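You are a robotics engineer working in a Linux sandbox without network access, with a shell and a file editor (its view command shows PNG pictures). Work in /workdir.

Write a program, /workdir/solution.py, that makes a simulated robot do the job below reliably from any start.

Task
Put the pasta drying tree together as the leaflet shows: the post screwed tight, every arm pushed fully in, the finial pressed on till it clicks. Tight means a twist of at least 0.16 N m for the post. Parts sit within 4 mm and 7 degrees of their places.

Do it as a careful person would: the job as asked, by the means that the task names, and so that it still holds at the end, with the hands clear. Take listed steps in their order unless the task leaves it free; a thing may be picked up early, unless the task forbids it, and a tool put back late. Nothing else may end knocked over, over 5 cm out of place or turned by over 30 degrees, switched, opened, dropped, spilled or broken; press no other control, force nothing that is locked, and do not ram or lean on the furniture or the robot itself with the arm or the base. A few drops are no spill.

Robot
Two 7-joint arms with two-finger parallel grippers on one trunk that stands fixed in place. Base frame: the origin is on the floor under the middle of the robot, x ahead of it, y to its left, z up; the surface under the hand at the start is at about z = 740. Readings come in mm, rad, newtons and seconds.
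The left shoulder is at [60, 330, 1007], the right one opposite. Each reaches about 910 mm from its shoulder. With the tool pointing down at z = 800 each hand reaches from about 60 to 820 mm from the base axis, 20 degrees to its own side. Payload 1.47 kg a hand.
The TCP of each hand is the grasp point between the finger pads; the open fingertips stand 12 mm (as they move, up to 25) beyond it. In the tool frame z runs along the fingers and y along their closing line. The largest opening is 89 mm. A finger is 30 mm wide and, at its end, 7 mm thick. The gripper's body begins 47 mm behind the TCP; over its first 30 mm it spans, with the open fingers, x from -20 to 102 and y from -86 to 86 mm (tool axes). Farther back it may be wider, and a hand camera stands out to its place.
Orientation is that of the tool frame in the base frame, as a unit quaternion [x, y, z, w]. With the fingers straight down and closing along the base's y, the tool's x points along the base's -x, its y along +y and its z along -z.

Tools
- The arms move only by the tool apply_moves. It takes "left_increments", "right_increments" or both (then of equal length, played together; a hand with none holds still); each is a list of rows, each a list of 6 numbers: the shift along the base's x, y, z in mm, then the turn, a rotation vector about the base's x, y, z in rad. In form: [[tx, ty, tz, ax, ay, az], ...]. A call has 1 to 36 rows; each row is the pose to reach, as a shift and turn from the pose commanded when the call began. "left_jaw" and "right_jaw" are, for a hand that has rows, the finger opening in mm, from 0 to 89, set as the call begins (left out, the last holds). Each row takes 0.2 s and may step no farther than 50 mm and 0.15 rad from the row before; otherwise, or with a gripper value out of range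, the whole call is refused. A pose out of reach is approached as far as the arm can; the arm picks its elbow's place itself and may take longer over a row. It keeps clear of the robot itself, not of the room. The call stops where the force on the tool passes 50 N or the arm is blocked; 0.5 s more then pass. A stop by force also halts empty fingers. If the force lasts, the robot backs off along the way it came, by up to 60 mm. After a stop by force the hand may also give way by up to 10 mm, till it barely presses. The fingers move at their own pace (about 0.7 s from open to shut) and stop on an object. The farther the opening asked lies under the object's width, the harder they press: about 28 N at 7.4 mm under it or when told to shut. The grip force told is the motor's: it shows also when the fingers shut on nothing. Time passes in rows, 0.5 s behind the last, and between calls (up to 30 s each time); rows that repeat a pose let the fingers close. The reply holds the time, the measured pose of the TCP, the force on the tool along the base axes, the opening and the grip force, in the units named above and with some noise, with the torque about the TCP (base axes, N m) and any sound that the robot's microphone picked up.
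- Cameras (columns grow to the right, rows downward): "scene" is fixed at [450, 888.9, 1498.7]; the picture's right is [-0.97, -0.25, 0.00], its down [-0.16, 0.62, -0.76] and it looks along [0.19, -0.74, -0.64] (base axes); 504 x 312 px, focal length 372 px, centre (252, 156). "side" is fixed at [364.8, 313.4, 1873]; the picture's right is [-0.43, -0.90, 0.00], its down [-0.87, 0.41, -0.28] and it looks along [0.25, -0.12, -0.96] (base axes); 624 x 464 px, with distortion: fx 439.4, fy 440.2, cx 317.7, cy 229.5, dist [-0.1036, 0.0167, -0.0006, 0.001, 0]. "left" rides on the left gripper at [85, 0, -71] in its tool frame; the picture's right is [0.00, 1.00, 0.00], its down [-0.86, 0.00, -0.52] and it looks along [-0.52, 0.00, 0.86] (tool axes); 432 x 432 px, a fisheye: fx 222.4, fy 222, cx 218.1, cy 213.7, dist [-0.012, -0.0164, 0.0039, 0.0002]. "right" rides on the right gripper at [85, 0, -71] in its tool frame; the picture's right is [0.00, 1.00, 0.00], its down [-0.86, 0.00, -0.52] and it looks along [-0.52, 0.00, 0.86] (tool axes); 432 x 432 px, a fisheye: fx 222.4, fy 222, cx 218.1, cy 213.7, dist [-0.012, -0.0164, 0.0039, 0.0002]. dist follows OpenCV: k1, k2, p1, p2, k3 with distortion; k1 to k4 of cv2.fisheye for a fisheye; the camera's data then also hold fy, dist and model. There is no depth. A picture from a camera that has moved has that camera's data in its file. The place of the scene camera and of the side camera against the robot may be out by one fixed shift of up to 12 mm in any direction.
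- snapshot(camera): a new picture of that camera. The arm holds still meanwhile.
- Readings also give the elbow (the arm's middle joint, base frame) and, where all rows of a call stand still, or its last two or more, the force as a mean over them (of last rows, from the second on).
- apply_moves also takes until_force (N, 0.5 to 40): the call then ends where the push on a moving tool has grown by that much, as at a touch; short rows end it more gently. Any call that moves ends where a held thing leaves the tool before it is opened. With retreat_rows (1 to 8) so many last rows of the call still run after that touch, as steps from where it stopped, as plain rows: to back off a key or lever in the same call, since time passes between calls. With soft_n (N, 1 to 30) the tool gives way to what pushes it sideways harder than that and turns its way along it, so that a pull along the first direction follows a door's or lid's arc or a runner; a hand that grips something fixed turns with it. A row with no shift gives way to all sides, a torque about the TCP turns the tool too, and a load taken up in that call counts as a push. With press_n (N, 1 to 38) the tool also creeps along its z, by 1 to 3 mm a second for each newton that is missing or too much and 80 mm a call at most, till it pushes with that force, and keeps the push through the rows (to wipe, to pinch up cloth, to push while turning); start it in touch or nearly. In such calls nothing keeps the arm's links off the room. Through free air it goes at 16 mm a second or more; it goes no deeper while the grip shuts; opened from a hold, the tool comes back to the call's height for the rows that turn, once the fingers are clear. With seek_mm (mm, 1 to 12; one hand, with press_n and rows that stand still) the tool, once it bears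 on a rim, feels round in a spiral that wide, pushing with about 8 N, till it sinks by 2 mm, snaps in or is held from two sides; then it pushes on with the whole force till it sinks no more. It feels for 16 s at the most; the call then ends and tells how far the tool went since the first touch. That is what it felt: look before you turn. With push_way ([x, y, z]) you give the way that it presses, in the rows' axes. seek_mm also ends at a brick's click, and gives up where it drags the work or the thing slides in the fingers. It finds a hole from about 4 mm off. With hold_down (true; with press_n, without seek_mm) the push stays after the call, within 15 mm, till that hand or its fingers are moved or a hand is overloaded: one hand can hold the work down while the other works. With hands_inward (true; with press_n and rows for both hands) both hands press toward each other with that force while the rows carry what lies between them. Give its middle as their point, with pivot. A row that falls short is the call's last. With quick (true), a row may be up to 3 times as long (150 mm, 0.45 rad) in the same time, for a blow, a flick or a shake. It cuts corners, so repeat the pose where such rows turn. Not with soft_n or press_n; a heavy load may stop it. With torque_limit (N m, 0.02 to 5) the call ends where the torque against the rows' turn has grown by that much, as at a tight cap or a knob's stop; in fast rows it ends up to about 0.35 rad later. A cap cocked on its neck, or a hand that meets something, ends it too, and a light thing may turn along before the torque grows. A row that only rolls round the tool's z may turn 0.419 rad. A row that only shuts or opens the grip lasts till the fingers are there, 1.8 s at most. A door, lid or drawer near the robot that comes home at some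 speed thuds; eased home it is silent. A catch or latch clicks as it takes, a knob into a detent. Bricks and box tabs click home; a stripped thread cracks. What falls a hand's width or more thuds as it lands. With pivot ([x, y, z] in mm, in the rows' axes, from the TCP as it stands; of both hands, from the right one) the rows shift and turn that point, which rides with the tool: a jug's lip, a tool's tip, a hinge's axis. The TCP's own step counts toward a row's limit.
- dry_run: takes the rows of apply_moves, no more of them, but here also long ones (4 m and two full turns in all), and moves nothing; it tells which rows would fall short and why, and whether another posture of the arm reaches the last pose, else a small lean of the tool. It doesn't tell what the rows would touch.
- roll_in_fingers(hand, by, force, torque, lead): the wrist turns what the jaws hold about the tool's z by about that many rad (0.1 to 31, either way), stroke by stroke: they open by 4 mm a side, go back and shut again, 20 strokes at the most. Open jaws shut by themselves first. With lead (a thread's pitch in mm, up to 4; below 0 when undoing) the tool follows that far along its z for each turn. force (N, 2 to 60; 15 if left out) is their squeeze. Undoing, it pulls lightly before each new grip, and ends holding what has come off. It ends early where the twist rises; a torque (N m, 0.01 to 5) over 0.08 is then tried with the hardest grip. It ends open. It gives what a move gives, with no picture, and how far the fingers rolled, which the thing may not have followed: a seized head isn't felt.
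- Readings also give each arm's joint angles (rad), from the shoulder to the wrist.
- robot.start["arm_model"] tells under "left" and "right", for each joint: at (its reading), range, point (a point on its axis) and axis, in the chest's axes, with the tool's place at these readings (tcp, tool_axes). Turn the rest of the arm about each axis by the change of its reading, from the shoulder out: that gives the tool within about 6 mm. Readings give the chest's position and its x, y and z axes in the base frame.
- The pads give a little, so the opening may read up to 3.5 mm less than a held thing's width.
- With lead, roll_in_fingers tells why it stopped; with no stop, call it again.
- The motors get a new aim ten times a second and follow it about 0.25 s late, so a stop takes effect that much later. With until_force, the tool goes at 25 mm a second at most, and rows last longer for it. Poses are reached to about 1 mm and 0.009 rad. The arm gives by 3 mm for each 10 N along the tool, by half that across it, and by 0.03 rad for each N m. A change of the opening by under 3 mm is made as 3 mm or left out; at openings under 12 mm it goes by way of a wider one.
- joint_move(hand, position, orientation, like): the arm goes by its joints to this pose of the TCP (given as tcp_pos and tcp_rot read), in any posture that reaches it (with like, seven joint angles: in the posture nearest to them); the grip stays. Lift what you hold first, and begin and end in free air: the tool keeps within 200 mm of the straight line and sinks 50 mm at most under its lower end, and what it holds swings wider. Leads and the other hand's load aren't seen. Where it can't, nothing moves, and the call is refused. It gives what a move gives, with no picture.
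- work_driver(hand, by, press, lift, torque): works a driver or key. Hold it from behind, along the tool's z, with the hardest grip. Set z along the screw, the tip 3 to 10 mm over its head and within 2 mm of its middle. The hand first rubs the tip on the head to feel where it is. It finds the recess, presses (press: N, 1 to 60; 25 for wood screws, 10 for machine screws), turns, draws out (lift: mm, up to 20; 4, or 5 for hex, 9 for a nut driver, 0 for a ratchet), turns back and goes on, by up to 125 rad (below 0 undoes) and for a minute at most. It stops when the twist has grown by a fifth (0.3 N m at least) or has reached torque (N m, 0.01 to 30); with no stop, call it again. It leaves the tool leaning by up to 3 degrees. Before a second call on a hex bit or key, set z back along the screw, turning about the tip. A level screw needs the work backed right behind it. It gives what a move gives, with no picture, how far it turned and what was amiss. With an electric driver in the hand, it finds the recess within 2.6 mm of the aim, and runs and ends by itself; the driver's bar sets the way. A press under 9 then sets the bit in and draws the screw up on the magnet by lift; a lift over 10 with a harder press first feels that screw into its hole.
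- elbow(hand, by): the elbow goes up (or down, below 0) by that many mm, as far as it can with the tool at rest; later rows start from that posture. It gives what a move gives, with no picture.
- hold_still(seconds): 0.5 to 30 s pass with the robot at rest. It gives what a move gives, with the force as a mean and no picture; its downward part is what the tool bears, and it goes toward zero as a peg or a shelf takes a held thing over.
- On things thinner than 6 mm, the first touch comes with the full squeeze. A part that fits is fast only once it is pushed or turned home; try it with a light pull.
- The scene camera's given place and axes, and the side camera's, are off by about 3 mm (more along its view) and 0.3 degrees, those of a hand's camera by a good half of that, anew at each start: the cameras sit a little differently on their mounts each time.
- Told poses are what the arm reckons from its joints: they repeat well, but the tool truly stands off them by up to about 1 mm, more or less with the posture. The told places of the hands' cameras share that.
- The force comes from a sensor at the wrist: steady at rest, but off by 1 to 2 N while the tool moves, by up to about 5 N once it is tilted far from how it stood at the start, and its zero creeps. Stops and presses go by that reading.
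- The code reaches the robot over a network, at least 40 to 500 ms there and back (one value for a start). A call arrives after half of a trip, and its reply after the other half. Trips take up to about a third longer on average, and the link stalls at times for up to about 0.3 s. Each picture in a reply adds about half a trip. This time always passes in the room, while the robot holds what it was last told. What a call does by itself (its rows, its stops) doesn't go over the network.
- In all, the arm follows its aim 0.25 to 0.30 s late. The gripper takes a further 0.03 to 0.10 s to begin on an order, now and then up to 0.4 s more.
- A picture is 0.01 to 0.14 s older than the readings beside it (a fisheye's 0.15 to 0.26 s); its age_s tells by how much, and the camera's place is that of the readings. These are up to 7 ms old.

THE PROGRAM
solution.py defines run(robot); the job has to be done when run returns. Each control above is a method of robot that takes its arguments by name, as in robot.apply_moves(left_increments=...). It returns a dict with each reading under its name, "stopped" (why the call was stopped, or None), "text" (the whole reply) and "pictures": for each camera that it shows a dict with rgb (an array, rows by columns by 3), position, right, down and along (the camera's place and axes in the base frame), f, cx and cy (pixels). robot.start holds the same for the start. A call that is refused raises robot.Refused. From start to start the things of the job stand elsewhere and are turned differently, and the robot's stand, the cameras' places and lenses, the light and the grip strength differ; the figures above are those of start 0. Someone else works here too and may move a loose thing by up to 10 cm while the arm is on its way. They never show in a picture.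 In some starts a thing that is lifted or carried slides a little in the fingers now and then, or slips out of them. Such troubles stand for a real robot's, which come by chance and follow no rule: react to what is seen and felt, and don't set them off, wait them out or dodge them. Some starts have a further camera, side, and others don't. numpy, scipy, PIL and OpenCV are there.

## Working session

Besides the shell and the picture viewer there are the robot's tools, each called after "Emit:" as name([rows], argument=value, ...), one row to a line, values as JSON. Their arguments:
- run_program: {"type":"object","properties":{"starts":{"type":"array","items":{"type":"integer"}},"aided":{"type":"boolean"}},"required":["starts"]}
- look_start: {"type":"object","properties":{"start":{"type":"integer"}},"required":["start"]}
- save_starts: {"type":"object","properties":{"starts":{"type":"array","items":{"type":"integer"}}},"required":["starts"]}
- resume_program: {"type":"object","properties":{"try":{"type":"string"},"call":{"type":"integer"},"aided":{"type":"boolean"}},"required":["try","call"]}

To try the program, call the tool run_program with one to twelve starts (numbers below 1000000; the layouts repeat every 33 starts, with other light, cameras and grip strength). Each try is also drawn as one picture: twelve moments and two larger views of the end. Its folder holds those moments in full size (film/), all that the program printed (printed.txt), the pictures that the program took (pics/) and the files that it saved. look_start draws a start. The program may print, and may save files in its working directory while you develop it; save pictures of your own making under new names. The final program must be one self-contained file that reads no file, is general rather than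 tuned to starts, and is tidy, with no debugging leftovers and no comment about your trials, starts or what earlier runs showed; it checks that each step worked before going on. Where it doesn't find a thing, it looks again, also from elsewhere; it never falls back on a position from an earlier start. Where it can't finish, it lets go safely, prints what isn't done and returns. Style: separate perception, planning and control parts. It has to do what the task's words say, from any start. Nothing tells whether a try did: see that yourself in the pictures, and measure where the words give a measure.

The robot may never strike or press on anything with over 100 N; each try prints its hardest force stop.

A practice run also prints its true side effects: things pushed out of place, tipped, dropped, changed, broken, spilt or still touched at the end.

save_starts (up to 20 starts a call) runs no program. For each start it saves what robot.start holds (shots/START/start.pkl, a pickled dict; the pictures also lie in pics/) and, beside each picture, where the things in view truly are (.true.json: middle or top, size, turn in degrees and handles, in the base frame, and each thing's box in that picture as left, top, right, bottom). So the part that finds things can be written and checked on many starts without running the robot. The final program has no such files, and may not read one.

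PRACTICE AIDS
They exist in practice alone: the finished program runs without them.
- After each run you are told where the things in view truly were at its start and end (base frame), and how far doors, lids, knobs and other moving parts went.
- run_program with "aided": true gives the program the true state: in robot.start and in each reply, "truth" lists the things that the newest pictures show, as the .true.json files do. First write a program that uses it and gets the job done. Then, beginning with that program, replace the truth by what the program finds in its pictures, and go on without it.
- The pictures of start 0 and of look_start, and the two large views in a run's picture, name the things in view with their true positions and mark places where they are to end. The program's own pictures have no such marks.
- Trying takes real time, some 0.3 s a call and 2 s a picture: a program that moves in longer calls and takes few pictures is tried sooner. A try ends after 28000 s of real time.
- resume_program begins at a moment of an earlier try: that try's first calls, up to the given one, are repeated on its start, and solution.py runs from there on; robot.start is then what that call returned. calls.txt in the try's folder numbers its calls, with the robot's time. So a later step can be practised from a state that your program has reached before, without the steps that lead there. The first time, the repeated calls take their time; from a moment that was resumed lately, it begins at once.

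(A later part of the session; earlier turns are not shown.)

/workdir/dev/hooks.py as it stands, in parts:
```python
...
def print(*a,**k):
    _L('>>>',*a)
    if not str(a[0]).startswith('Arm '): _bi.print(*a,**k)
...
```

Emit:
run_program(starts=[119,120,121,122,123,124,125,126,127,128,129,130])

```text
start 119: the program ran to its end; ended at 696 s after 425 calls; force stops 0; side effects: none; picture: runs/044_start119/film.png
truly, at the start (base frame, mm): round tree base middle [527.0, 26.0, 759.0], turned -92.0 degrees; drilled head middle [689.0, -95.0, 826.0], turned -83.0 degrees; dowel arm middle [365.0, 261.0, 760.0], turned -76.0 degrees; dowel arm middle [537.0, -291.0, 760.0], turned -56.0 degrees; dowel arm middle [408.0, 272.0, 760.0], turned -76.0 degrees; dowel arm middle [574.0, -266.0, 760.0], turned -56.0 degrees; dowel arm middle [451.0, 283.0, 760.0], turned -76.0 degrees; dowel arm middle [610.0, -242.0, 760.0], turned -56.0 degrees; dowel arm middle [493.0, 294.0, 760.0], turned -76.0 degrees; dowel arm middle [647.0, -217.0, 760.0], turned -56.0 degrees; post middle [611.0, 221.0, 761.0], turned -155.0 degrees; ball finial middle [361.0, -142.0, 758.0], turned -82.0 degrees; dowel rest middle [429.0, 277.0, 750.0], turned -76.0 degrees; dowel rest middle [592.0, -254.0, 750.0], turned -56.0 degrees
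truly, at the end (base frame, mm): round tree base middle [527.0, 26.0, 759.0], turned -107.0 degrees; drilled head middle [527.0, 26.0, 962.0], turned -168.0 degrees; dowel arm middle [514.0, 96.0, 1006.0], turned -80.0 degrees; dowel arm middle [467.0, 65.0, 926.0], turned 147.0 degrees; dowel arm middle [586.0, -13.0, 990.0], turned 147.0 degrees; dowel arm middle [597.0, 40.0, 910.0], turned 12.0 degrees; dowel arm middle [457.0, 11.0, 974.0], turned 12.0 degrees; dowel arm middle [541.0, -44.0, 942.0], turned -78.0 degrees; dowel arm middle [566.0, 86.0, 957.0], turned 57.0 degrees; dowel arm middle [897.0, -111.0, 746.0], turned -55.0 degrees; post middle [527.0, 26.0, 833.0], turned 60.0 degrees; ball finial middle [361.0, -142.0, 758.0], turned -82.0 degrees; dowel rest middle [429.0, 277.0, 750.0], turned -75.0 degrees
The post is tight, at 0.34 N m.
Arm 1 is in its hole.
Arm 2 is in its hole.
Arm 3 is in its hole.
Setback: the arm slipped out of the fingers.
Setback: the arm does not sit in the fingers so that it goes into its hole.
Arm 4 is in its hole.
Arm 5 is in its hole.
Arm 6 is in its hole.
Arm 7 is in its hole.
Setback: the arm is out of reach.
Setback: the arm is out of reach.
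Setback: the arm is out of reach.
Setback: the arm is out of reach.
Setback: the arm is out of reach.
Setback: the arm is out of reach.
Setback: the arm is out of reach.
Setback: the arm is out of reach.
Setback: the arm is out of reach.
Setback: the arm is out of reach.
Not done: only 7 of 8 arms are in; the arms have not been looked over; the finial is not on the head; the finial has not clicked.

start 120: the program ran to its end; ended at 510 s after 281 calls; force stops 0; side effects: pt head on the floor; picture: runs/044_start120/film.png
truly, at the start (base frame, mm): round tree base middle [696.0, 100.0, 759.0], turned 81.0 degrees; drilled head middle [497.0, -26.0, 826.0], turned 60.0 degrees; dowel arm middle [650.0, 363.0, 760.0], turned -93.0 degrees; dowel arm middle [664.0, -190.0, 760.0], turned -62.0 degrees; dowel arm middle [694.0, 360.0, 760.0], turned -93.0 degrees; dowel arm middle [703.0, -169.0, 760.0], turned -62.0 degrees; dowel arm middle [738.0, 358.0, 760.0], turned -93.0 degrees; dowel arm middle [741.0, -148.0, 760.0], turned -62.0 degrees; dowel arm middle [781.0, 355.0, 760.0], turned -93.0 degrees; dowel arm middle [780.0, -127.0, 760.0], turned -62.0 degrees; post middle [528.0, 279.0, 761.0], turned 148.0 degrees; ball finial middle [529.0, 138.0, 758.0], turned -147.0 degrees; dowel rest middle [716.0, 359.0, 750.0], turned -93.0 degrees; dowel rest middle [722.0, -158.0, 750.0], turned -62.0 degrees
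truly, at the end (base frame, mm): round tree base middle [542.0, -19.0, 759.0], turned 115.0 degrees; drilled head middle [-4.0, 2032.0, 21.0], turned -89.0 degrees; dowel arm middle [650.0, 363.0, 760.0], turned -93.0 degrees; dowel arm middle [664.0, -190.0, 760.0], turned -62.0 degrees; dowel arm middle [694.0, 360.0, 760.0], turned -93.0 degrees; dowel arm middle [703.0, -169.0, 760.0], turned -62.0 degrees; dowel arm middle [738.0, 358.0, 760.0], turned -93.0 degrees; dowel arm middle [741.0, -148.0, 760.0], turned -62.0 degrees; dowel arm middle [781.0, 355.0, 760.0], turned -93.0 degrees; dowel arm middle [780.0, -127.0, 760.0], turned -62.0 degrees; post middle [542.0, -19.0, 833.0], turned -127.0 degrees; ball finial middle [572.0, 90.0, 758.0], turned -126.0 degrees
The post is tight, at 0.40 N m.
Setback: the head slipped out of the fingers.
Setback: the head is not where it was.
Setback: the head is out of reach.
Setback: the head is out of reach.
Setback: the head is out of reach.
Setback: the head cannot be found.
Setback: the head is out of reach.
Setback: the head cannot be found.
Setback: the head cannot be found.
Setback: the head is out of reach.
Not done: the head is not on the post; only 0 of 8 arms are in; the arms have not been looked over; the finial is not on the head; the finial has not clicked.

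start 121: the program ran to its end; ended at 877 s after 449 calls; force stops 0; side effects: none; picture: runs/044_start121/film.png
truly, at the start (base frame, mm): round tree base middle [531.0, 64.0, 759.0], turned 102.0 degrees; drilled head middle [826.0, -108.0, 826.0], turned 2.0 degrees; dowel arm middle [522.0, 463.0, 760.0], turned -94.0 degrees; dowel arm middle [487.0, -203.0, 760.0], turned -109.0 degrees; dowel arm middle [565.0, 459.0, 760.0], turned -94.0 degrees; dowel arm middle [529.0, -217.0, 760.0], turned -109.0 degrees; dowel arm middle [609.0, 456.0, 760.0], turned -94.0 degrees; dowel arm middle [570.0, -231.0, 760.0], turned -109.0 degrees; dowel arm middle [653.0, 453.0, 760.0], turned -94.0 degrees; dowel arm middle [612.0, -246.0, 760.0], turned -109.0 degrees; post middle [413.0, 377.0, 761.0], turned -140.0 degrees; ball finial middle [366.0, -4.0, 758.0], turned 18.0 degrees; dowel rest middle [549.0, -224.0, 750.0], turned -109.0 degrees; dowel rest middle [587.0, 458.0, 750.0], turned -94.0 degrees
truly, at the end (base frame, mm): round tree base middle [511.0, 49.0, 759.0], turned 11.0 degrees; drilled head middle [511.0, 50.0, 962.0], turned 29.0 degrees; dowel arm middle [443.0, 70.0, 990.0], turned -17.0 degrees; dowel arm middle [491.0, -20.0, 958.0], turned -106.0 degrees; dowel arm middle [531.0, 118.0, 1022.0], turned -106.0 degrees; dowel arm middle [477.0, 113.0, 941.0], turned 118.0 degrees; dowel arm middle [575.0, 83.0, 974.0], turned 28.0 degrees; dowel arm middle [581.0, 30.0, 925.0], turned -16.0 degrees; dowel arm middle [547.0, -12.0, 1006.0], turned 121.0 degrees; dowel arm middle [448.0, 14.0, 909.0], turned -151.0 degrees; post middle [511.0, 49.0, 833.0], turned -29.0 degrees; ball finial middle [511.0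, 50.0, 1056.0], turned 32.0 degrees; dowel rest middle [549.0, -224.0, 750.0], turned -109.0 degrees
The post is tight, at 0.35 N m.
Arm 1 is in its hole.
Arm 2 is in its hole.
Arm 3 is in its hole.
Arm 4 is in its hole.
Arm 5 is in its hole.
Arm 6 is in its hole.
Setback: the arm slipped out of the fingers.
Arm 7 is in its hole.
Arm 8 is in its hole.
The finial has clicked.
The tree is put together.

start 122: the program ran to its end; ended at 758 s after 457 calls; force stops 0; side effects: none; picture: runs/044_start122/film.png
truly, at the start (base frame, mm): round tree base middle [515.0, -39.0, 759.0], turned 88.0 degrees; drilled head middle [838.0, -200.0, 826.0], turned 131.0 degrees; dowel arm middle [477.0, 304.0, 760.0], turned -104.0 degrees; dowel arm middle [569.0, -405.0, 760.0], turned -69.0 degrees; dowel arm middle [520.0, 294.0, 760.0], turned -104.0 degrees; dowel arm middle [610.0, -389.0, 760.0], turned -69.0 degrees; dowel arm middle [562.0, 283.0, 760.0], turned -104.0 degrees; dowel arm middle [651.0, -374.0, 760.0], turned -69.0 degrees; dowel arm middle [605.0, 272.0, 760.0], turned -104.0 degrees; dowel arm middle [692.0, -358.0, 760.0], turned -69.0 degrees; post middle [726.0, -51.0, 761.0], turned -3.0 degrees; ball finial middle [465.0, -271.0, 758.0], turned 110.0 degrees; dowel rest middle [541.0, 288.0, 750.0], turned -104.0 degrees; dowel rest middle [631.0, -382.0, 750.0], turned -69.0 degrees
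truly, at the end (base frame, mm): round tree base middle [516.0, -39.0, 759.0], turned 62.0 degrees; drilled head middle [516.0, -39.0, 962.0], turned -146.0 degrees; dowel arm middle [478.0, 21.0, 1006.0], turned -58.0 degrees; dowel arm middle [446.0, -26.0, 926.0], turned 169.0 degrees; dowel arm middle [531.0, 31.0, 957.0], turned -102.0 degrees; dowel arm middle [556.0, -99.0, 942.0], turned -55.0 degrees; dowel arm middle [586.0, -55.0, 990.0], turned 168.0 degrees; dowel arm middle [505.0, -110.0, 1022.0], turned 81.0 degrees; dowel arm middle [457.0, -79.0, 974.0], turned 34.0 degrees; dowel arm middle [576.0, 1.0, 910.0], turned -146.0 degrees; post middle [516.0, -39.0, 833.0], turned 150.0 degrees; ball finial middle [516.0, -39.0, 1056.0], turned 132.0 degrees; dowel rest middle [542.0, 288.0, 750.0], turned -104.0 degrees
Setback: the post is not where it was.
The post is tight, at 0.47 N m.
Arm 1 is in its hole.
Arm 2 is in its hole.
Arm 3 is in its hole.
Setback: the arm slipped out of the fingers.
Setback: the arm has to be taken in another way.
Arm 4 is in its hole.
Arm 5 is in its hole.
Arm 6 is in its hole.
Arm 7 is in its hole.
Arm 8 is in its hole.
The finial has clicked.
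The tree is put together.

start 123: the program ran to its end; ended at 690 s after 425 calls; force stops 0; side effects: none; picture: runs/044_start123/film.png
truly, at the start (base frame, mm): round tree base middle [500.0, 71.0, 759.0], turned -94.0 degrees; drilled head middle [718.0, -5.0, 826.0], turned -67.0 degrees; dowel arm middle [452.0, 389.0, 760.0], turned -91.0 degrees; dowel arm middle [575.0, -181.0, 760.0], turned -83.0 degrees; dowel arm middle [495.0, 388.0, 760.0], turned -91.0 degrees; dowel arm middle [618.0, -175.0, 760.0], turned -83.0 degrees; dowel arm middle [539.0, 387.0, 760.0], turned -91.0 degrees; dowel arm middle [662.0, -170.0, 760.0], turned -83.0 degrees; dowel arm middle [583.0, 386.0, 760.0], turned -91.0 degrees; dowel arm middle [705.0, -164.0, 760.0], turned -83.0 degrees; post middle [428.0, 247.0, 761.0], turned 21.0 degrees; ball finial middle [455.0, -169.0, 758.0], turned -79.0 degrees; dowel rest middle [517.0, 388.0, 750.0], turned -91.0 degrees; leaflet middle [745.0, 331.0, 873.0], turned -85.0 degrees; dowel rest middle [640.0, -173.0, 750.0], turned -83.0 degrees
truly, at the end (base frame, mm): round tree base middle [499.0, 70.0, 759.0], turned 154.0 degrees; drilled head middle [499.0, 70.0, 962.0], turned -62.0 degrees; dowel arm middle [563.0, 103.0, 941.0], turned -153.0 degrees; dowel arm middle [521.0, 139.0, 989.0], turned 73.0 degrees; dowel arm middle [466.0, 136.0, 909.0], turned -63.0 degrees; dowel arm middle [436.0, 37.0, 1006.0], turned -152.0 degrees; dowel arm middle [476.0, 3.0, 926.0], turned 71.0 degrees; dowel arm middle [567.0, 50.0, 1022.0], turned -16.0 degrees; dowel arm middle [431.0, 92.0, 958.0], turned -17.0 degrees; dowel arm middle [533.0, 8.0, 974.0], turned -62.0 degrees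; post middle [499.0, 70.0, 833.0], turned 158.0 degrees; ball finial middle [499.0, 70.0, 1056.0], turned -64.0 degrees; dowel rest middle [518.0, 388.0, 750.0], turned -91.0 degrees
The post is tight, at 0.42 N m.
Arm 1 is in its hole.
Arm 2 is in its hole.
Arm 3 is in its hole.
Arm 4 is in its hole.
Arm 5 is in its hole.
Arm 6 is in its hole.
Arm 7 is in its hole.
Arm 8 is in its hole.
The finial has clicked.
The tree is put together.

start 124: the program ran to its end; ended at 718 s after 437 calls; force stops 0; side effects: none; picture: runs/044_start124/film.png
truly, at the start (base frame, mm): round tree base middle [717.0, -46.0, 759.0], turned 176.0 degrees; drilled head middle [784.0, -333.0, 826.0], turned 136.0 degrees; dowel arm middle [633.0, 239.0, 760.0], turned -88.0 degrees; dowel arm middle [577.0, -382.0, 760.0], turned -96.0 degrees; dowel arm middle [677.0, 241.0, 760.0], turned -88.0 degrees; dowel arm middle [621.0, -386.0, 760.0], turned -96.0 degrees; dowel arm middle [721.0, 243.0, 760.0], turned -88.0 degrees; dowel arm middle [665.0, -390.0, 760.0], turned -96.0 degrees; dowel arm middle [765.0, 245.0, 760.0], turned -88.0 degrees; dowel arm middle [709.0, -395.0, 760.0], turned -96.0 degrees; post middle [535.0, 44.0, 761.0], turned 135.0 degrees; ball finial middle [559.0, -199.0, 758.0], turned 19.0 degrees; striped gauge pin middle [646.0, 920.0, 800.0], turned -90.0 degrees; dowel rest middle [643.0, -388.0, 750.0], turned -96.0 degrees
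truly, at the end (base frame, mm): round tree base middle [541.0, -1.0, 759.0], turned -141.0 degrees; drilled head middle [542.0, -1.0, 962.0], turned 43.0 degrees; dowel arm middle [589.0, -54.0, 1006.0], turned 131.0 degrees; dowel arm middle [614.0, -2.0, 926.0], turned -1.0 degrees; dowel arm middle [470.0, 3.0, 990.0], turned -3.0 degrees; dowel arm middle [490.0, -51.0, 909.0], turned -136.0 degrees; dowel arm middle [595.0, 48.0, 974.0], turned -137.0 degrees; dowel arm middle [492.0, 52.0, 942.0], turned 133.0 degrees; dowel arm middle [546.0, 71.0, 1022.0], turned -94.0 degrees; dowel arm middle [540.0, -72.0, 958.0], turned -92.0 degrees; post middle [541.0, -1.0, 833.0], turned 156.0 degrees; ball finial middle [542.0, -1.0, 1056.0], turned 49.0 degrees
Setback: the post is not where it was.
The post is tight, at 0.53 N m.
Arm 1 is in its hole.
Arm 2 is in its hole.
Arm 3 is in its hole.
Arm 4 is in its hole.
Arm 5 is in its hole.
Arm 6 is in its hole.
Arm 7 is in its hole.
Arm 8 is in its hole.
The finial has clicked.
The tree is put together.

start 125: the program ran to its end; ended at 663 s after 401 calls; force stops 0; side effects: none; picture: runs/044_start125/film.png
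truly, at the start (base frame, mm): round tree base middle [610.0, 49.0, 759.0], turned 9.0 degrees; drilled head middle [485.0, -138.0, 826.0], turned -10.0 degrees; dowel arm middle [498.0, 255.0, 760.0], turned -74.0 degrees; dowel arm middle [695.0, -164.0, 760.0], turned -118.0 degrees; dowel arm middle [540.0, 267.0, 760.0], turned -74.0 degrees; dowel arm middle [734.0, -185.0, 760.0], turned -118.0 degrees; dowel arm middle [582.0, 279.0, 760.0], turned -74.0 degrees; dowel arm middle [773.0, -205.0, 760.0], turned -118.0 degrees; dowel arm middle [625.0, 291.0, 760.0], turned -74.0 degrees; dowel arm middle [812.0, -226.0, 760.0], turned -118.0 degrees; post middle [714.0, 390.0, 761.0], turned 88.0 degrees; ball finial middle [442.0, -205.0, 758.0], turned 104.0 degrees; dowel rest middle [561.0, 273.0, 750.0], turned -74.0 degrees; dowel rest middle [753.0, -195.0, 750.0], turned -118.0 degrees
truly, at the end (base frame, mm): round tree base middle [544.0, 0.0, 759.0], turned 38.0 degrees; drilled head middle [544.0, 1.0, 962.0], turned 42.0 degrees; dowel arm middle [549.0, 71.0, 1022.0], turned -94.0 degrees; dowel arm middle [541.0, -71.0, 957.0], turned -93.0 degrees; dowel arm middle [591.0, -54.0, 1006.0], turned 131.0 degrees; dowel arm middle [496.0, 54.0, 941.0], turned 132.0 degrees; dowel arm middle [473.0, 4.0, 990.0], turned -3.0 degrees; dowel arm middle [616.0, -3.0, 925.0], turned -2.0 degrees; dowel arm middle [598.0, 48.0, 974.0], turned -139.0 degrees; dowel arm middle [491.0, -49.0, 909.0], turned -137.0 degrees; post middle [544.0, 0.0, 833.0], turned 99.0 degrees; ball finial middle [544.0, 1.0, 1056.0], turned 119.0 degrees; dowel rest middle [561.0, 273.0, 750.0], turned -75.0 degrees
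The post is tight, at 0.34 N m.
Arm 1 is in its hole.
Arm 2 is in its hole.
Arm 3 is in its hole.
Arm 4 is in its hole.
Arm 5 is in its hole.
Arm 6 is in its hole.
Arm 7 is in its hole.
Arm 8 is in its hole.
The finial has clicked.
The tree is put together.

start 126: the program ran to its end; ended at 688 s after 405 calls; force stops 0; side effects: none; picture: runs/044_start126/film.png
truly, at the start (base frame, mm): round tree base middle [611.0, 9.0, 759.0], turned 63.0 degrees; drilled head middle [584.0, -163.0, 826.0], turned -1.0 degrees; dowel arm middle [541.0, 307.0, 760.0], turned -84.0 degrees; dowel arm middle [624.0, -328.0, 760.0], turned -86.0 degrees; dowel arm middle [585.0, 311.0, 760.0], turned -84.0 degrees; dowel arm middle [668.0, -325.0, 760.0], turned -86.0 degrees; dowel arm middle [629.0, 315.0, 760.0], turned -84.0 degrees; dowel arm middle [712.0, -322.0, 760.0], turned -86.0 degrees; dowel arm middle [673.0, 320.0, 760.0], turned -84.0 degrees; dowel arm middle [756.0, -319.0, 760.0], turned -86.0 degrees; post middle [780.0, 291.0, 761.0], turned -115.0 degrees; ball finial middle [759.0, -163.0, 758.0], turned 20.0 degrees; dowel rest middle [607.0, 313.0, 750.0], turned -84.0 degrees; dowel rest middle [690.0, -323.0, 750.0], turned -86.0 degrees
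truly, at the end (base frame, mm): round tree base middle [541.0, 0.0, 759.0], turned 110.0 degrees; drilled head middle [542.0, 0.0, 962.0], turned 25.0 degrees; dowel arm middle [567.0, 67.0, 1022.0], turned -111.0 degrees; dowel arm middle [610.0, -24.0, 926.0], turned -20.0 degrees; dowel arm middle [573.0, -64.0, 1006.0], turned 116.0 degrees; dowel arm middle [476.0, -31.0, 909.0], turned -154.0 degrees; dowel arm middle [475.0, 25.0, 990.0], turned -20.0 degrees; dowel arm middle [510.0, 65.0, 941.0], turned 117.0 degrees; dowel arm middle [607.0, 30.0, 974.0], turned 25.0 degrees; dowel arm middle [518.0, -68.0, 957.0], turned -109.0 degrees; post middle [541.0, 0.0, 833.0], turned 86.0 degrees; ball finial middle [542.0, 0.0, 1056.0], turned 35.0 degrees
The post is tight, at 0.56 N m.
Arm 1 is in its hole.
Arm 2 is in its hole.
Arm 3 is in its hole.
Arm 4 is in its hole.
Arm 5 is in its hole.
Arm 6 is in its hole.
Arm 7 is in its hole.
Arm 8 is in its hole.
The finial has clicked.
The tree is put together.

start 127: the program ran to its end; ended at 627 s after 394 calls; force stops 0; side effects: none; picture: runs/044_start127/film.png
truly, at the start (base frame, mm): round tree base middle [504.0, 32.0, 759.0], turned -173.0 degrees; drilled head middle [677.0, -152.0, 826.0], turned 7.0 degrees; dowel arm middle [467.0, 263.0, 760.0], turned -80.0 degrees; dowel arm middle [344.0, -221.0, 760.0], turned -84.0 degrees; dowel arm middle [511.0, 271.0, 760.0], turned -80.0 degrees; dowel arm middle [387.0, -217.0, 760.0], turned -84.0 degrees; dowel arm middle [554.0, 278.0, 760.0], turned -80.0 degrees; dowel arm middle [431.0, -212.0, 760.0], turned -84.0 degrees; dowel arm middle [598.0, 285.0, 760.0], turned -80.0 degrees; dowel arm middle [475.0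, -208.0, 760.0], turned -84.0 degrees; post middle [353.0, 243.0, 761.0], turned -163.0 degrees; ball finial middle [670.0, -73.0, 758.0], turned 107.0 degrees; dowel rest middle [409.0, -214.0, 750.0], turned -84.0 degrees; dowel rest middle [532.0, 274.0, 750.0], turned -80.0 degrees; leaflet middle [774.0, 301.0, 873.0], turned -97.0 degrees
truly, at the end (base frame, mm): round tree base middle [503.0, 31.0, 759.0], turned 93.0 degrees; drilled head middle [503.0, 32.0, 962.0], turned 44.0 degrees; dowel arm middle [506.0, 103.0, 1022.0], turned -93.0 degrees; dowel arm middle [504.0, -40.0, 958.0], turned -88.0 degrees; dowel arm middle [550.0, -21.0, 1006.0], turned 132.0 degrees; dowel arm middle [452.0, 83.0, 942.0], turned 135.0 degrees; dowel arm middle [431.0, 33.0, 990.0], turned -1.0 degrees; dowel arm middle [575.0, 32.0, 925.0], turned 0.0 degrees; dowel arm middle [555.0, 81.0, 974.0], turned -137.0 degrees; dowel arm middle [452.0, -20.0, 909.0], turned -135.0 degrees; post middle [503.0, 31.0, 833.0], turned -26.0 degrees; ball finial middle [503.0, 32.0, 1056.0], turned 61.0 degrees; dowel rest middle [409.0, -214.0, 750.0], turned -84.0 degrees; dowel rest middle [532.0, 274.0, 750.0], turned -81.0 degrees
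The post is tight, at 0.36 N m.
Arm 1 is in its hole.
Arm 2 is in its hole.
Arm 3 is in its hole.
Arm 4 is in its hole.
Arm 5 is in its hole.
Arm 6 is in its hole.
Arm 7 is in its hole.
Arm 8 is in its hole.
The finial has clicked.
The tree is put together.

start 128: the program ran to its end; ended at 909 s after 439 calls; force stops 0; side effects: none; picture: runs/044_start128/film.png
truly, at the start (base frame, mm): round tree base middle [626.0, 62.0, 759.0], turned -101.0 degrees; drilled head middle [517.0, -316.0, 826.0], turned 131.0 degrees; dowel arm middle [544.0, 284.0, 760.0], turned -57.0 degrees; dowel arm middle [592.0, -330.0, 760.0], turned -89.0 degrees; dowel arm middle [581.0, 308.0, 760.0], turned -57.0 degrees; dowel arm middle [636.0, -329.0, 760.0], turned -89.0 degrees; dowel arm middle [618.0, 333.0, 760.0], turned -57.0 degrees; dowel arm middle [680.0, -328.0, 760.0], turned -89.0 degrees; dowel arm middle [654.0, 357.0, 760.0], turned -57.0 degrees; dowel arm middle [724.0, -327.0, 760.0], turned -89.0 degrees; post middle [856.0, -31.0, 761.0], turned -60.0 degrees; ball finial middle [463.0, -154.0, 758.0], turned -168.0 degrees; dowel rest middle [599.0, 321.0, 750.0], turned -57.0 degrees
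truly, at the end (base frame, mm): round tree base middle [531.0, 23.0, 759.0], turned -80.0 degrees; drilled head middle [531.0, 23.0, 962.0], turned 27.0 degrees; dowel arm middle [552.0, 91.0, 1022.0], turned -108.0 degrees; dowel arm middle [599.0, 1.0, 926.0], turned -17.0 degrees; dowel arm middle [594.0, 56.0, 974.0], turned 27.0 degrees; dowel arm middle [496.0, 86.0, 942.0], turned 119.0 degrees; dowel arm middle [563.0, -40.0, 1006.0], turned 118.0 degrees; dowel arm middle [466.0, -10.0, 909.0], turned -153.0 degrees; dowel arm middle [463.0, 45.0, 990.0], turned -18.0 degrees; dowel arm middle [506.0, -45.0, 958.0], turned -110.0 degrees; post middle [531.0, 23.0, 833.0], turned 102.0 degrees; ball finial middle [531.0, 23.0, 1056.0], turned -138.0 degrees
The post is tight, at 0.39 N m.
Arm 1 is in its hole.
Arm 2 is in its hole.
Arm 3 is in its hole.
Arm 4 is in its hole.
Arm 5 is in its hole.
Arm 6 is in its hole.
Arm 7 is in its hole.
Arm 8 is in its hole.
The finial has clicked.
The tree is put together.

start 129: the program ran to its end; ended at 820 s after 427 calls; force stops 0; side effects: none; picture: runs/044_start129/film.png
truly, at the start (base frame, mm): round tree base middle [611.0, 195.0, 759.0], turned -81.0 degrees; drilled head middle [715.0, -22.0, 826.0], turned 56.0 degrees; dowel arm middle [583.0, 469.0, 760.0], turned -108.0 degrees; dowel arm middle [587.0, -173.0, 760.0], turned -112.0 degrees; dowel arm middle [625.0, 456.0, 760.0], turned -108.0 degrees; dowel arm middle [627.0, -189.0, 760.0], turned -112.0 degrees; dowel arm middle [667.0, 442.0, 760.0], turned -108.0 degrees; dowel arm middle [668.0, -206.0, 760.0], turned -112.0 degrees; dowel arm middle [709.0, 429.0, 760.0], turned -108.0 degrees; dowel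 arm middle [709.0, -222.0, 760.0], turned -112.0 degrees; post middle [787.0, 97.0, 761.0], turned -145.0 degrees; ball finial middle [828.0, -106.0, 758.0], turned 117.0 degrees; dowel rest middle [648.0, -197.0, 750.0], turned -112.0 degrees; dowel rest middle [646.0, 449.0, 750.0], turned -108.0 degrees
truly, at the end (base frame, mm): round tree base middle [489.0, 69.0, 759.0], turned -43.0 degrees; drilled head middle [489.0, 69.0, 962.0], turned -121.0 degrees; dowel arm middle [419.0, 52.0, 925.0], turned 14.0 degrees; dowel arm middle [506.0, 0.0, 1022.0], turned -76.0 degrees; dowel arm middle [472.0, 138.0, 958.0], turned -76.0 degrees; dowel arm middle [428.0, 106.0, 1006.0], turned 149.0 degrees; dowel arm middle [550.0, 31.0, 942.0], turned -32.0 degrees; dowel arm middle [558.0, 87.0, 990.0], turned 15.0 degrees; dowel arm middle [526.0, 131.0, 910.0], turned 59.0 degrees; dowel arm middle [452.0, 8.0, 974.0], turned -121.0 degrees; post middle [489.0, 69.0, 833.0], turned 70.0 degrees; ball finial middle [489.0, 69.0, 1056.0], turned 132.0 degrees
The post is tight, at 0.38 N m.
Arm 1 is in its hole.
Arm 2 is in its hole.
Arm 3 is in its hole.
Arm 4 is in its hole.
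Arm 5 is in its hole.
Arm 6 is in its hole.
Arm 7 is in its hole.
Setback: the arm slipped out of the fingers.
Arm 8 is in its hole.
The finial has clicked.
The tree is put together.

start 130: the program ran to its end; ended at 768 s after 428 calls; force stops 0; side effects: none; picture: runs/044_start130/film.png
truly, at the start (base frame, mm): round tree base middle [637.0, -89.0, 759.0], turned 51.0 degrees; drilled head middle [447.0, -86.0, 826.0], turned 121.0 degrees; dowel arm middle [443.0, 162.0, 760.0], turned -94.0 degrees; dowel arm middle [650.0, -337.0, 760.0], turned -123.0 degrees; dowel arm middle [487.0, 159.0, 760.0], turned -94.0 degrees; dowel arm middle [687.0, -361.0, 760.0], turned -123.0 degrees; dowel arm middle [531.0, 156.0, 760.0], turned -94.0 degrees; dowel arm middle [723.0, -385.0, 760.0], turned -123.0 degrees; dowel arm middle [575.0, 153.0, 760.0], turned -94.0 degrees; dowel arm middle [760.0, -409.0, 760.0], turned -123.0 degrees; post middle [746.0, 161.0, 761.0], turned 121.0 degrees; ball finial middle [560.0, -310.0, 758.0], turned 57.0 degrees; dowel rest middle [509.0, 158.0, 750.0], turned -94.0 degrees
truly, at the end (base frame, mm): round tree base middle [492.0, -81.0, 759.0], turned -57.0 degrees; drilled head middle [492.0, -81.0, 962.0], turned -135.0 degrees; dowel arm middle [544.0, -31.0, 909.0], turned -136.0 degrees; dowel arm middle [564.0, -81.0, 990.0], turned 0.0 degrees; dowel arm middle [492.0, -10.0, 958.0], turned -90.0 degrees; dowel arm middle [492.0, -153.0, 1022.0], turned -90.0 degrees; dowel arm middle [542.0, -133.0, 942.0], turned 135.0 degrees; dowel arm middle [442.0, -31.0, 1006.0], turned 135.0 degrees; dowel arm middle [420.0, -81.0, 925.0], turned 0.0 degrees; dowel arm middle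 [441.0, -132.0, 974.0], turned -135.0 degrees; post middle [492.0, -81.0, 833.0], turned -64.0 degrees; ball finial middle [492.0, -81.0, 1056.0], turned 87.0 degrees; dowel rest middle [509.0, 158.0, 750.0], turned -94.0 degrees
The post is tight, at 0.40 N m.
Arm 1 is in its hole.
Arm 2 is in its hole.
Arm 3 is in its hole.
Arm 4 is in its hole.
Arm 5 is in its hole.
Arm 6 is in its hole.
Arm 7 is in its hole.
Arm 8 is in its hole.
The finial has clicked.
The tree is put together.
```

```bash
cd /workdir; cat > dev/t_044.py <<'E'
import numpy as np
R={121:((511,50),[(443,70,990),(491,-20,958),(531,118,1022),(477,113,941),(575,83,974),(581,30,925),(547,-12,1006),(448,14,909)]),
122:((516,-39),[(478,21,1006),(446,-26,926),(531,31,957),(556,-99,942),(586,-55,990),(505,-110,1022),(457,-79,974),(576,1,910)]),
123:((499,70),[(563,103,941),(521,139,989),(466,136,909),(436,37,1006),(476,3,926),(567,50,1022),(431,92,958),(533,8,974)]),
124:((542,-1),[(589,-54,1006),(614,-2,926),(470,3,990),(490,-51,909),(595,48,974),(492,52,942),(546,71,1022),(540,-72,958)]),
125:((544,1),[(549,71,1022),(541,-71,957),(591,-54,1006),(496,54,941),(473,4,990),(616,-3,925),(598,48,974),(491,-49,909)]),
126:((542,0),[(567,67,1022),(610,-24,926),(573,-64,1006),(476,-31,909),(475,25,990),(510,65,941),(607,30,974),(518,-68,957)]),
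127:((503,32),[(506,103,1022),(504,-40,958),(550,-21,1006),(452,83,942),(431,33,990),(575,32,925),(555,81,974),(452,-20,909)]),
128:((531,23),[(552,91,1022),(599,1,926),(594,56,974),(496,86,942),(563,-40,1006),(466,-10,909),(463,45,990),(506,-45,958)]),
129:((489,69),[(419,52,925),(506,0,1022),(472,138,958),(428,106,1006),(550,31,942),(558,87,990),(526,131,910),(452,8,974)]),
130:((492,-81),[(544,-31,909),(564,-81,990),(492,-10,958),(492,-153,1022),(542,-133,942),(442,-31,1006),(420,-81,925),(441,-132,974)])}
for s,(c,A) in R.items():
    A=np.array(sorted(A,key=lambda a:a[2]),float); r=np.hypot(*(A[:,:2]-c).T)
    print(s,np.round(r,1),A[:,2].astype(int))
E
python3 dev/t_044.py; cat dev/t_040.py | tail -8; ls runs/044_start119 runs/044_start119/pics | head -100; cat runs/044_start120/calls.txt | cut -c1-200 | sed -n 100,290p
```

```text
121 [72.6 72.8 71.6 72.8 72.  70.9 71.7 70.9] [ 909  925  941  958  974  990 1006 1022]
122 [72.1 71.2 72.1 71.6 71.3 71.8 71.  71.8] [ 910  926  942  957  974  990 1006 1022]
123 [73.8 70.8 72.  71.5 70.7 72.4 71.1 70.9] [ 909  926  941  958  974  989 1006 1022]
124 [72.1 72.  72.9 71.  72.2 72.1 70.8 72.1] [ 909  926  942  958  974  990 1006 1022]
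125 [72.9 72.1 71.5 72.1 71.6 71.1 72.3 70.2] [ 909  925  941  957  974  990 1006 1022]
126 [72.9 72.1 72.4 72.1 71.6 71.5 71.1 71.5] [ 909  926  941  957  974  990 1006 1022]
127 [72.8 72.  72.1 72.  71.4 72.  70.8 71.1] [ 909  925  942  958  974  990 1006 1022]
128 [72.9 71.5 72.1 72.4 71.1 71.5 70.7 71.2] [ 909  926  942  958  974  990 1006 1022]
129 [72.2 72.  71.9 71.1 71.3 71.3 71.3 71.1] [ 910  925  942  958  974  990 1006 1022]
130 [72.1 72.  72.1 71.  72.1 72.  70.7 72. ] [ 909  925  942  958  974  990 1006 1022]
114:((543,2),[(510,-62,990),(566,-66,910),(521,70,974),(575,66,926),(610,26,1006),(475,-21,941),(481,36,1022),(607,-30,958)]),
115:((468,101),[(447,169,1022),(489,32,957),(530,66,1006),(537,123,925),(399,80,990),(404,135,941),(502,163,974),(433,37,909)]),
116:((467,-75),[(518,-125,942),(469,-146,1022),(394,-77,925),(415,-26,1006),(518,-23,909),(538,-73,990),(466,-3,958),(418,-128,973)]),
117:((471,92),[(453,161,958),(489,23,1022),(402,73,926),(409,127,1006),(534,57,942),(540,112,990),(507,156,909),(436,30,974)]),
118:((538,-40),[(547,31,1022),(610,-48,926),(594,4,974),(481,-85,909),(467,-31,990),(495,17,942),(582,-97,1006),(531,-111,958)])}
for s,(c,A) in E.items():
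    A=np.array(sorted(A,key=lambda a:a[2]),float); r=np.hypot(*(A[:,:2]-c).T)-71; dz=A[:,2]-(911.5+16*np.arange(8))
    print(s,'stands out',r.round(1),'worst offset %.1f mm'%np.hypot(r,dz).max())
runs/044_start119:
calls.txt
film
film.png
pics
printed.txt
solution.py

runs/044_start119/pics:
000_left.json
000_left.png
000_right.json
000_right.png
000_scene.json
000_scene.png
000_side.json
000_side.png
004_left.json
004_left.png
005_right.json
005_right.png
009_left.json
009_left.png
011_left.json
011_left.png
022_left.json
022_left.png
026_left.json
026_left.png
037_left.json
037_left.png
112_right.json
112_right.png
121_right.json
121_right.png
124_right.json
124_right.png
136_right.json
136_right.png
146_left.json
146_left.png
151_right.json
151_right.png
153_left.json
153_left.png
162_right.json
162_right.png
171_right.json
171_right.png
174_right.json
174_right.png
183_left.json
183_left.png
195_right.json
195_right.png
204_right.json
204_right.png
207_right.json
207_right.png
216_left.json
216_left.png
228_right.json
228_right.png
236_right.json
236_right.png
240_right.json
240_right.png
252_left.json
252_left.png
253_right.json
253_right.png
257_left.json
257_left.png
267_right.json
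267_right.png
270_right.json
270_right.png
282_left.json
282_left.png
287_left.json
287_left.png
288_right.json
288_right.png
303_right.json
303_right.png
312_left.json
312_left.png
315_left.json
315_left.png
327_right.json
327_right.png
331_right.json
331_right.png
340_right.json
340_right.png
348_left.json
348_left.png
358_right.json
358_right.png
361_right.json
100 199.8 s apply_moves
101 200.9 s apply_moves
102 201.9 s apply_moves
103 203.0 s apply_moves
104 204.6 s apply_moves
105 205.8 s apply_moves
106 207.5 s apply_moves
107 208.7 s apply_moves
108 213.1 s apply_moves
109 214.3 s apply_moves
110 217.1 s joint_move
111 220.2 s joint_move
112 222.4 s apply_moves
113 223.4 s apply_moves
114 223.6 s snapshot
115 224.8 s apply_moves
116 228.7 s apply_moves
117 230.4 s apply_moves
118 231.5 s apply_moves
119 232.9 s apply_moves
120 235.0 s joint_move
121 236.2 s apply_moves
122 238.8 s joint_move
123 238.9 s snapshot
124 239.2 s snapshot
125 240.8 s snapshot
126 241.3 s snapshot
127 243.6 s joint_move
128 243.7 s snapshot
129 246.0 s joint_move
130 247.7 s joint_move
131 247.9 s snapshot
132 250.2 s joint_move
133 253.0 s joint_move
134 253.1 s snapshot
135 255.4 s joint_move
136 258.2 s joint_move
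137 258.3 s snapshot
138 261.6 s joint_move
139 264.0 s joint_move
140 264.1 s snapshot
141 268.2 s joint_move
142 268.4 s snapshot
143 271.5 s joint_move
144 274.3 s joint_move
145 274.4 s snapshot
146 292.4 s joint_move
147 294.9 s joint_move
148 296.4 s apply_moves
149 297.6 s apply_moves
150 297.7 s snapshot
151 299.2 s apply_moves
152 301.4 s joint_move
153 303.4 s joint_move
154 303.6 s snapshot
155 303.8 s snapshot
156 305.4 s snapshot
157 305.9 s snapshot
158 308.4 s joint_move
159 308.5 s snapshot
160 310.9 s joint_move
161 313.4 s joint_move
162 313.5 s snapshot
163 318.4 s joint_move
164 318.5 s snapshot
165 318.7 s snapshot
166 320.0 s snapshot
167 320.5 s snapshot
168 322.8 s joint_move
169 322.9 s snapshot
170 325.3 s joint_move
171 327.8 s joint_move
172 327.9 s snapshot
173 331.0 s joint_move
174 333.8 s joint_move
175 333.9 s snapshot
176 337.0 s joint_move
177 339.7 s joint_move
178 339.9 s snapshot
179 344.1 s joint_move
180 344.2 s snapshot
181 344.5 s snapshot
182 346.2 s snapshot
183 346.7 s snapshot
184 349.7 s joint_move
185 349.8 s snapshot
186 352.9 s joint_move
187 354.6 s joint_move
188 354.7 s snapshot
189 359.5 s joint_move
190 359.7 s snapshot
191 359.9 s snapshot
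192 361.6 s snapshot
193 362.0 s snapshot
194 365.0 s joint_move
195 365.1 s snapshot
196 368.3 s joint_move
197 370.8 s joint_move
198 370.9 s snapshot
199 373.2 s joint_move
200 376.0 s joint_move
201 376.1 s snapshot
202 379.1 s joint_move
203 381.9 s joint_move
204 382.1 s snapshot
205 385.3 s joint_move
206 387.6 s joint_move
207 387.8 s snapshot
208 391.3 s joint_move
209 391.4 s snapshot
210 394.5 s joint_move
211 397.5 s joint_move
212 397.6 s snapshot
213 400.9 s joint_move
214 401.1 s snapshot
215 401.3 s snapshot
216 403.0 s snapshot
217 403.4 s snapshot
218 406.5 s joint_move
219 406.6 s snapshot
220 409.6 s joint_move
221 411.3 s joint_move
222 411.4 s snapshot
223 415.5 s joint_move
224 415.7 s snapshot
225 415.9 s snapshot
226 417.6 s snapshot
227 418.1 s snapshot
228 421.2 s joint_move
229 421.3 s snapshot
230 423.8 s joint_move
231 425.7 s joint_move
232 425.8 s snapshot
233 428.2 s joint_move
234 431.0 s joint_move
235 431.1 s snapshot
236 434.2 s joint_move
237 437.0 s joint_move
238 437.1 s snapshot
239 440.5 s joint_move
240 442.0 s joint_move
241 442.1 s snapshot
242 445.4 s joint_move
243 445.6 s snapshot
244 448.7 s joint_move
245 451.5 s joint_move
246 451.6 s snapshot
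247 455.2 s joint_move
248 455.3 s snapshot
249 455.5 s snapshot
250 456.9 s snapshot
251 457.4 s snapshot
252 459.8 s joint_move
253 460.0 s snapshot
254 462.2 s joint_move
255 464.0 s joint_move
256 464.1 s snapshot
257 466.5 s joint_move
258 469.2 s joint_move
259 469.4 s snapshot
260 472.4 s joint_move
261 475.2 s joint_move
262 475.3 s snapshot
263 478.6 s joint_move
264 480.3 s joint_move
265 480.5 s snapshot
266 483.9 s joint_move
267 484.0 s snapshot
268 487.2 s joint_move
269 490.0 s joint_move
270 490.1 s snapshot
271 494.2 s joint_move
272 494.3 s snapshot
273 494.5 s snapshot
274 496.3 s snapshot
275 496.8 s snapshot
276 499.9 s joint_move
277 500.0 s snapshot
278 503.1 s joint_move
279 505.6 s joint_move
280 505.8 s snapshot
281 510.0 s joint_move
```

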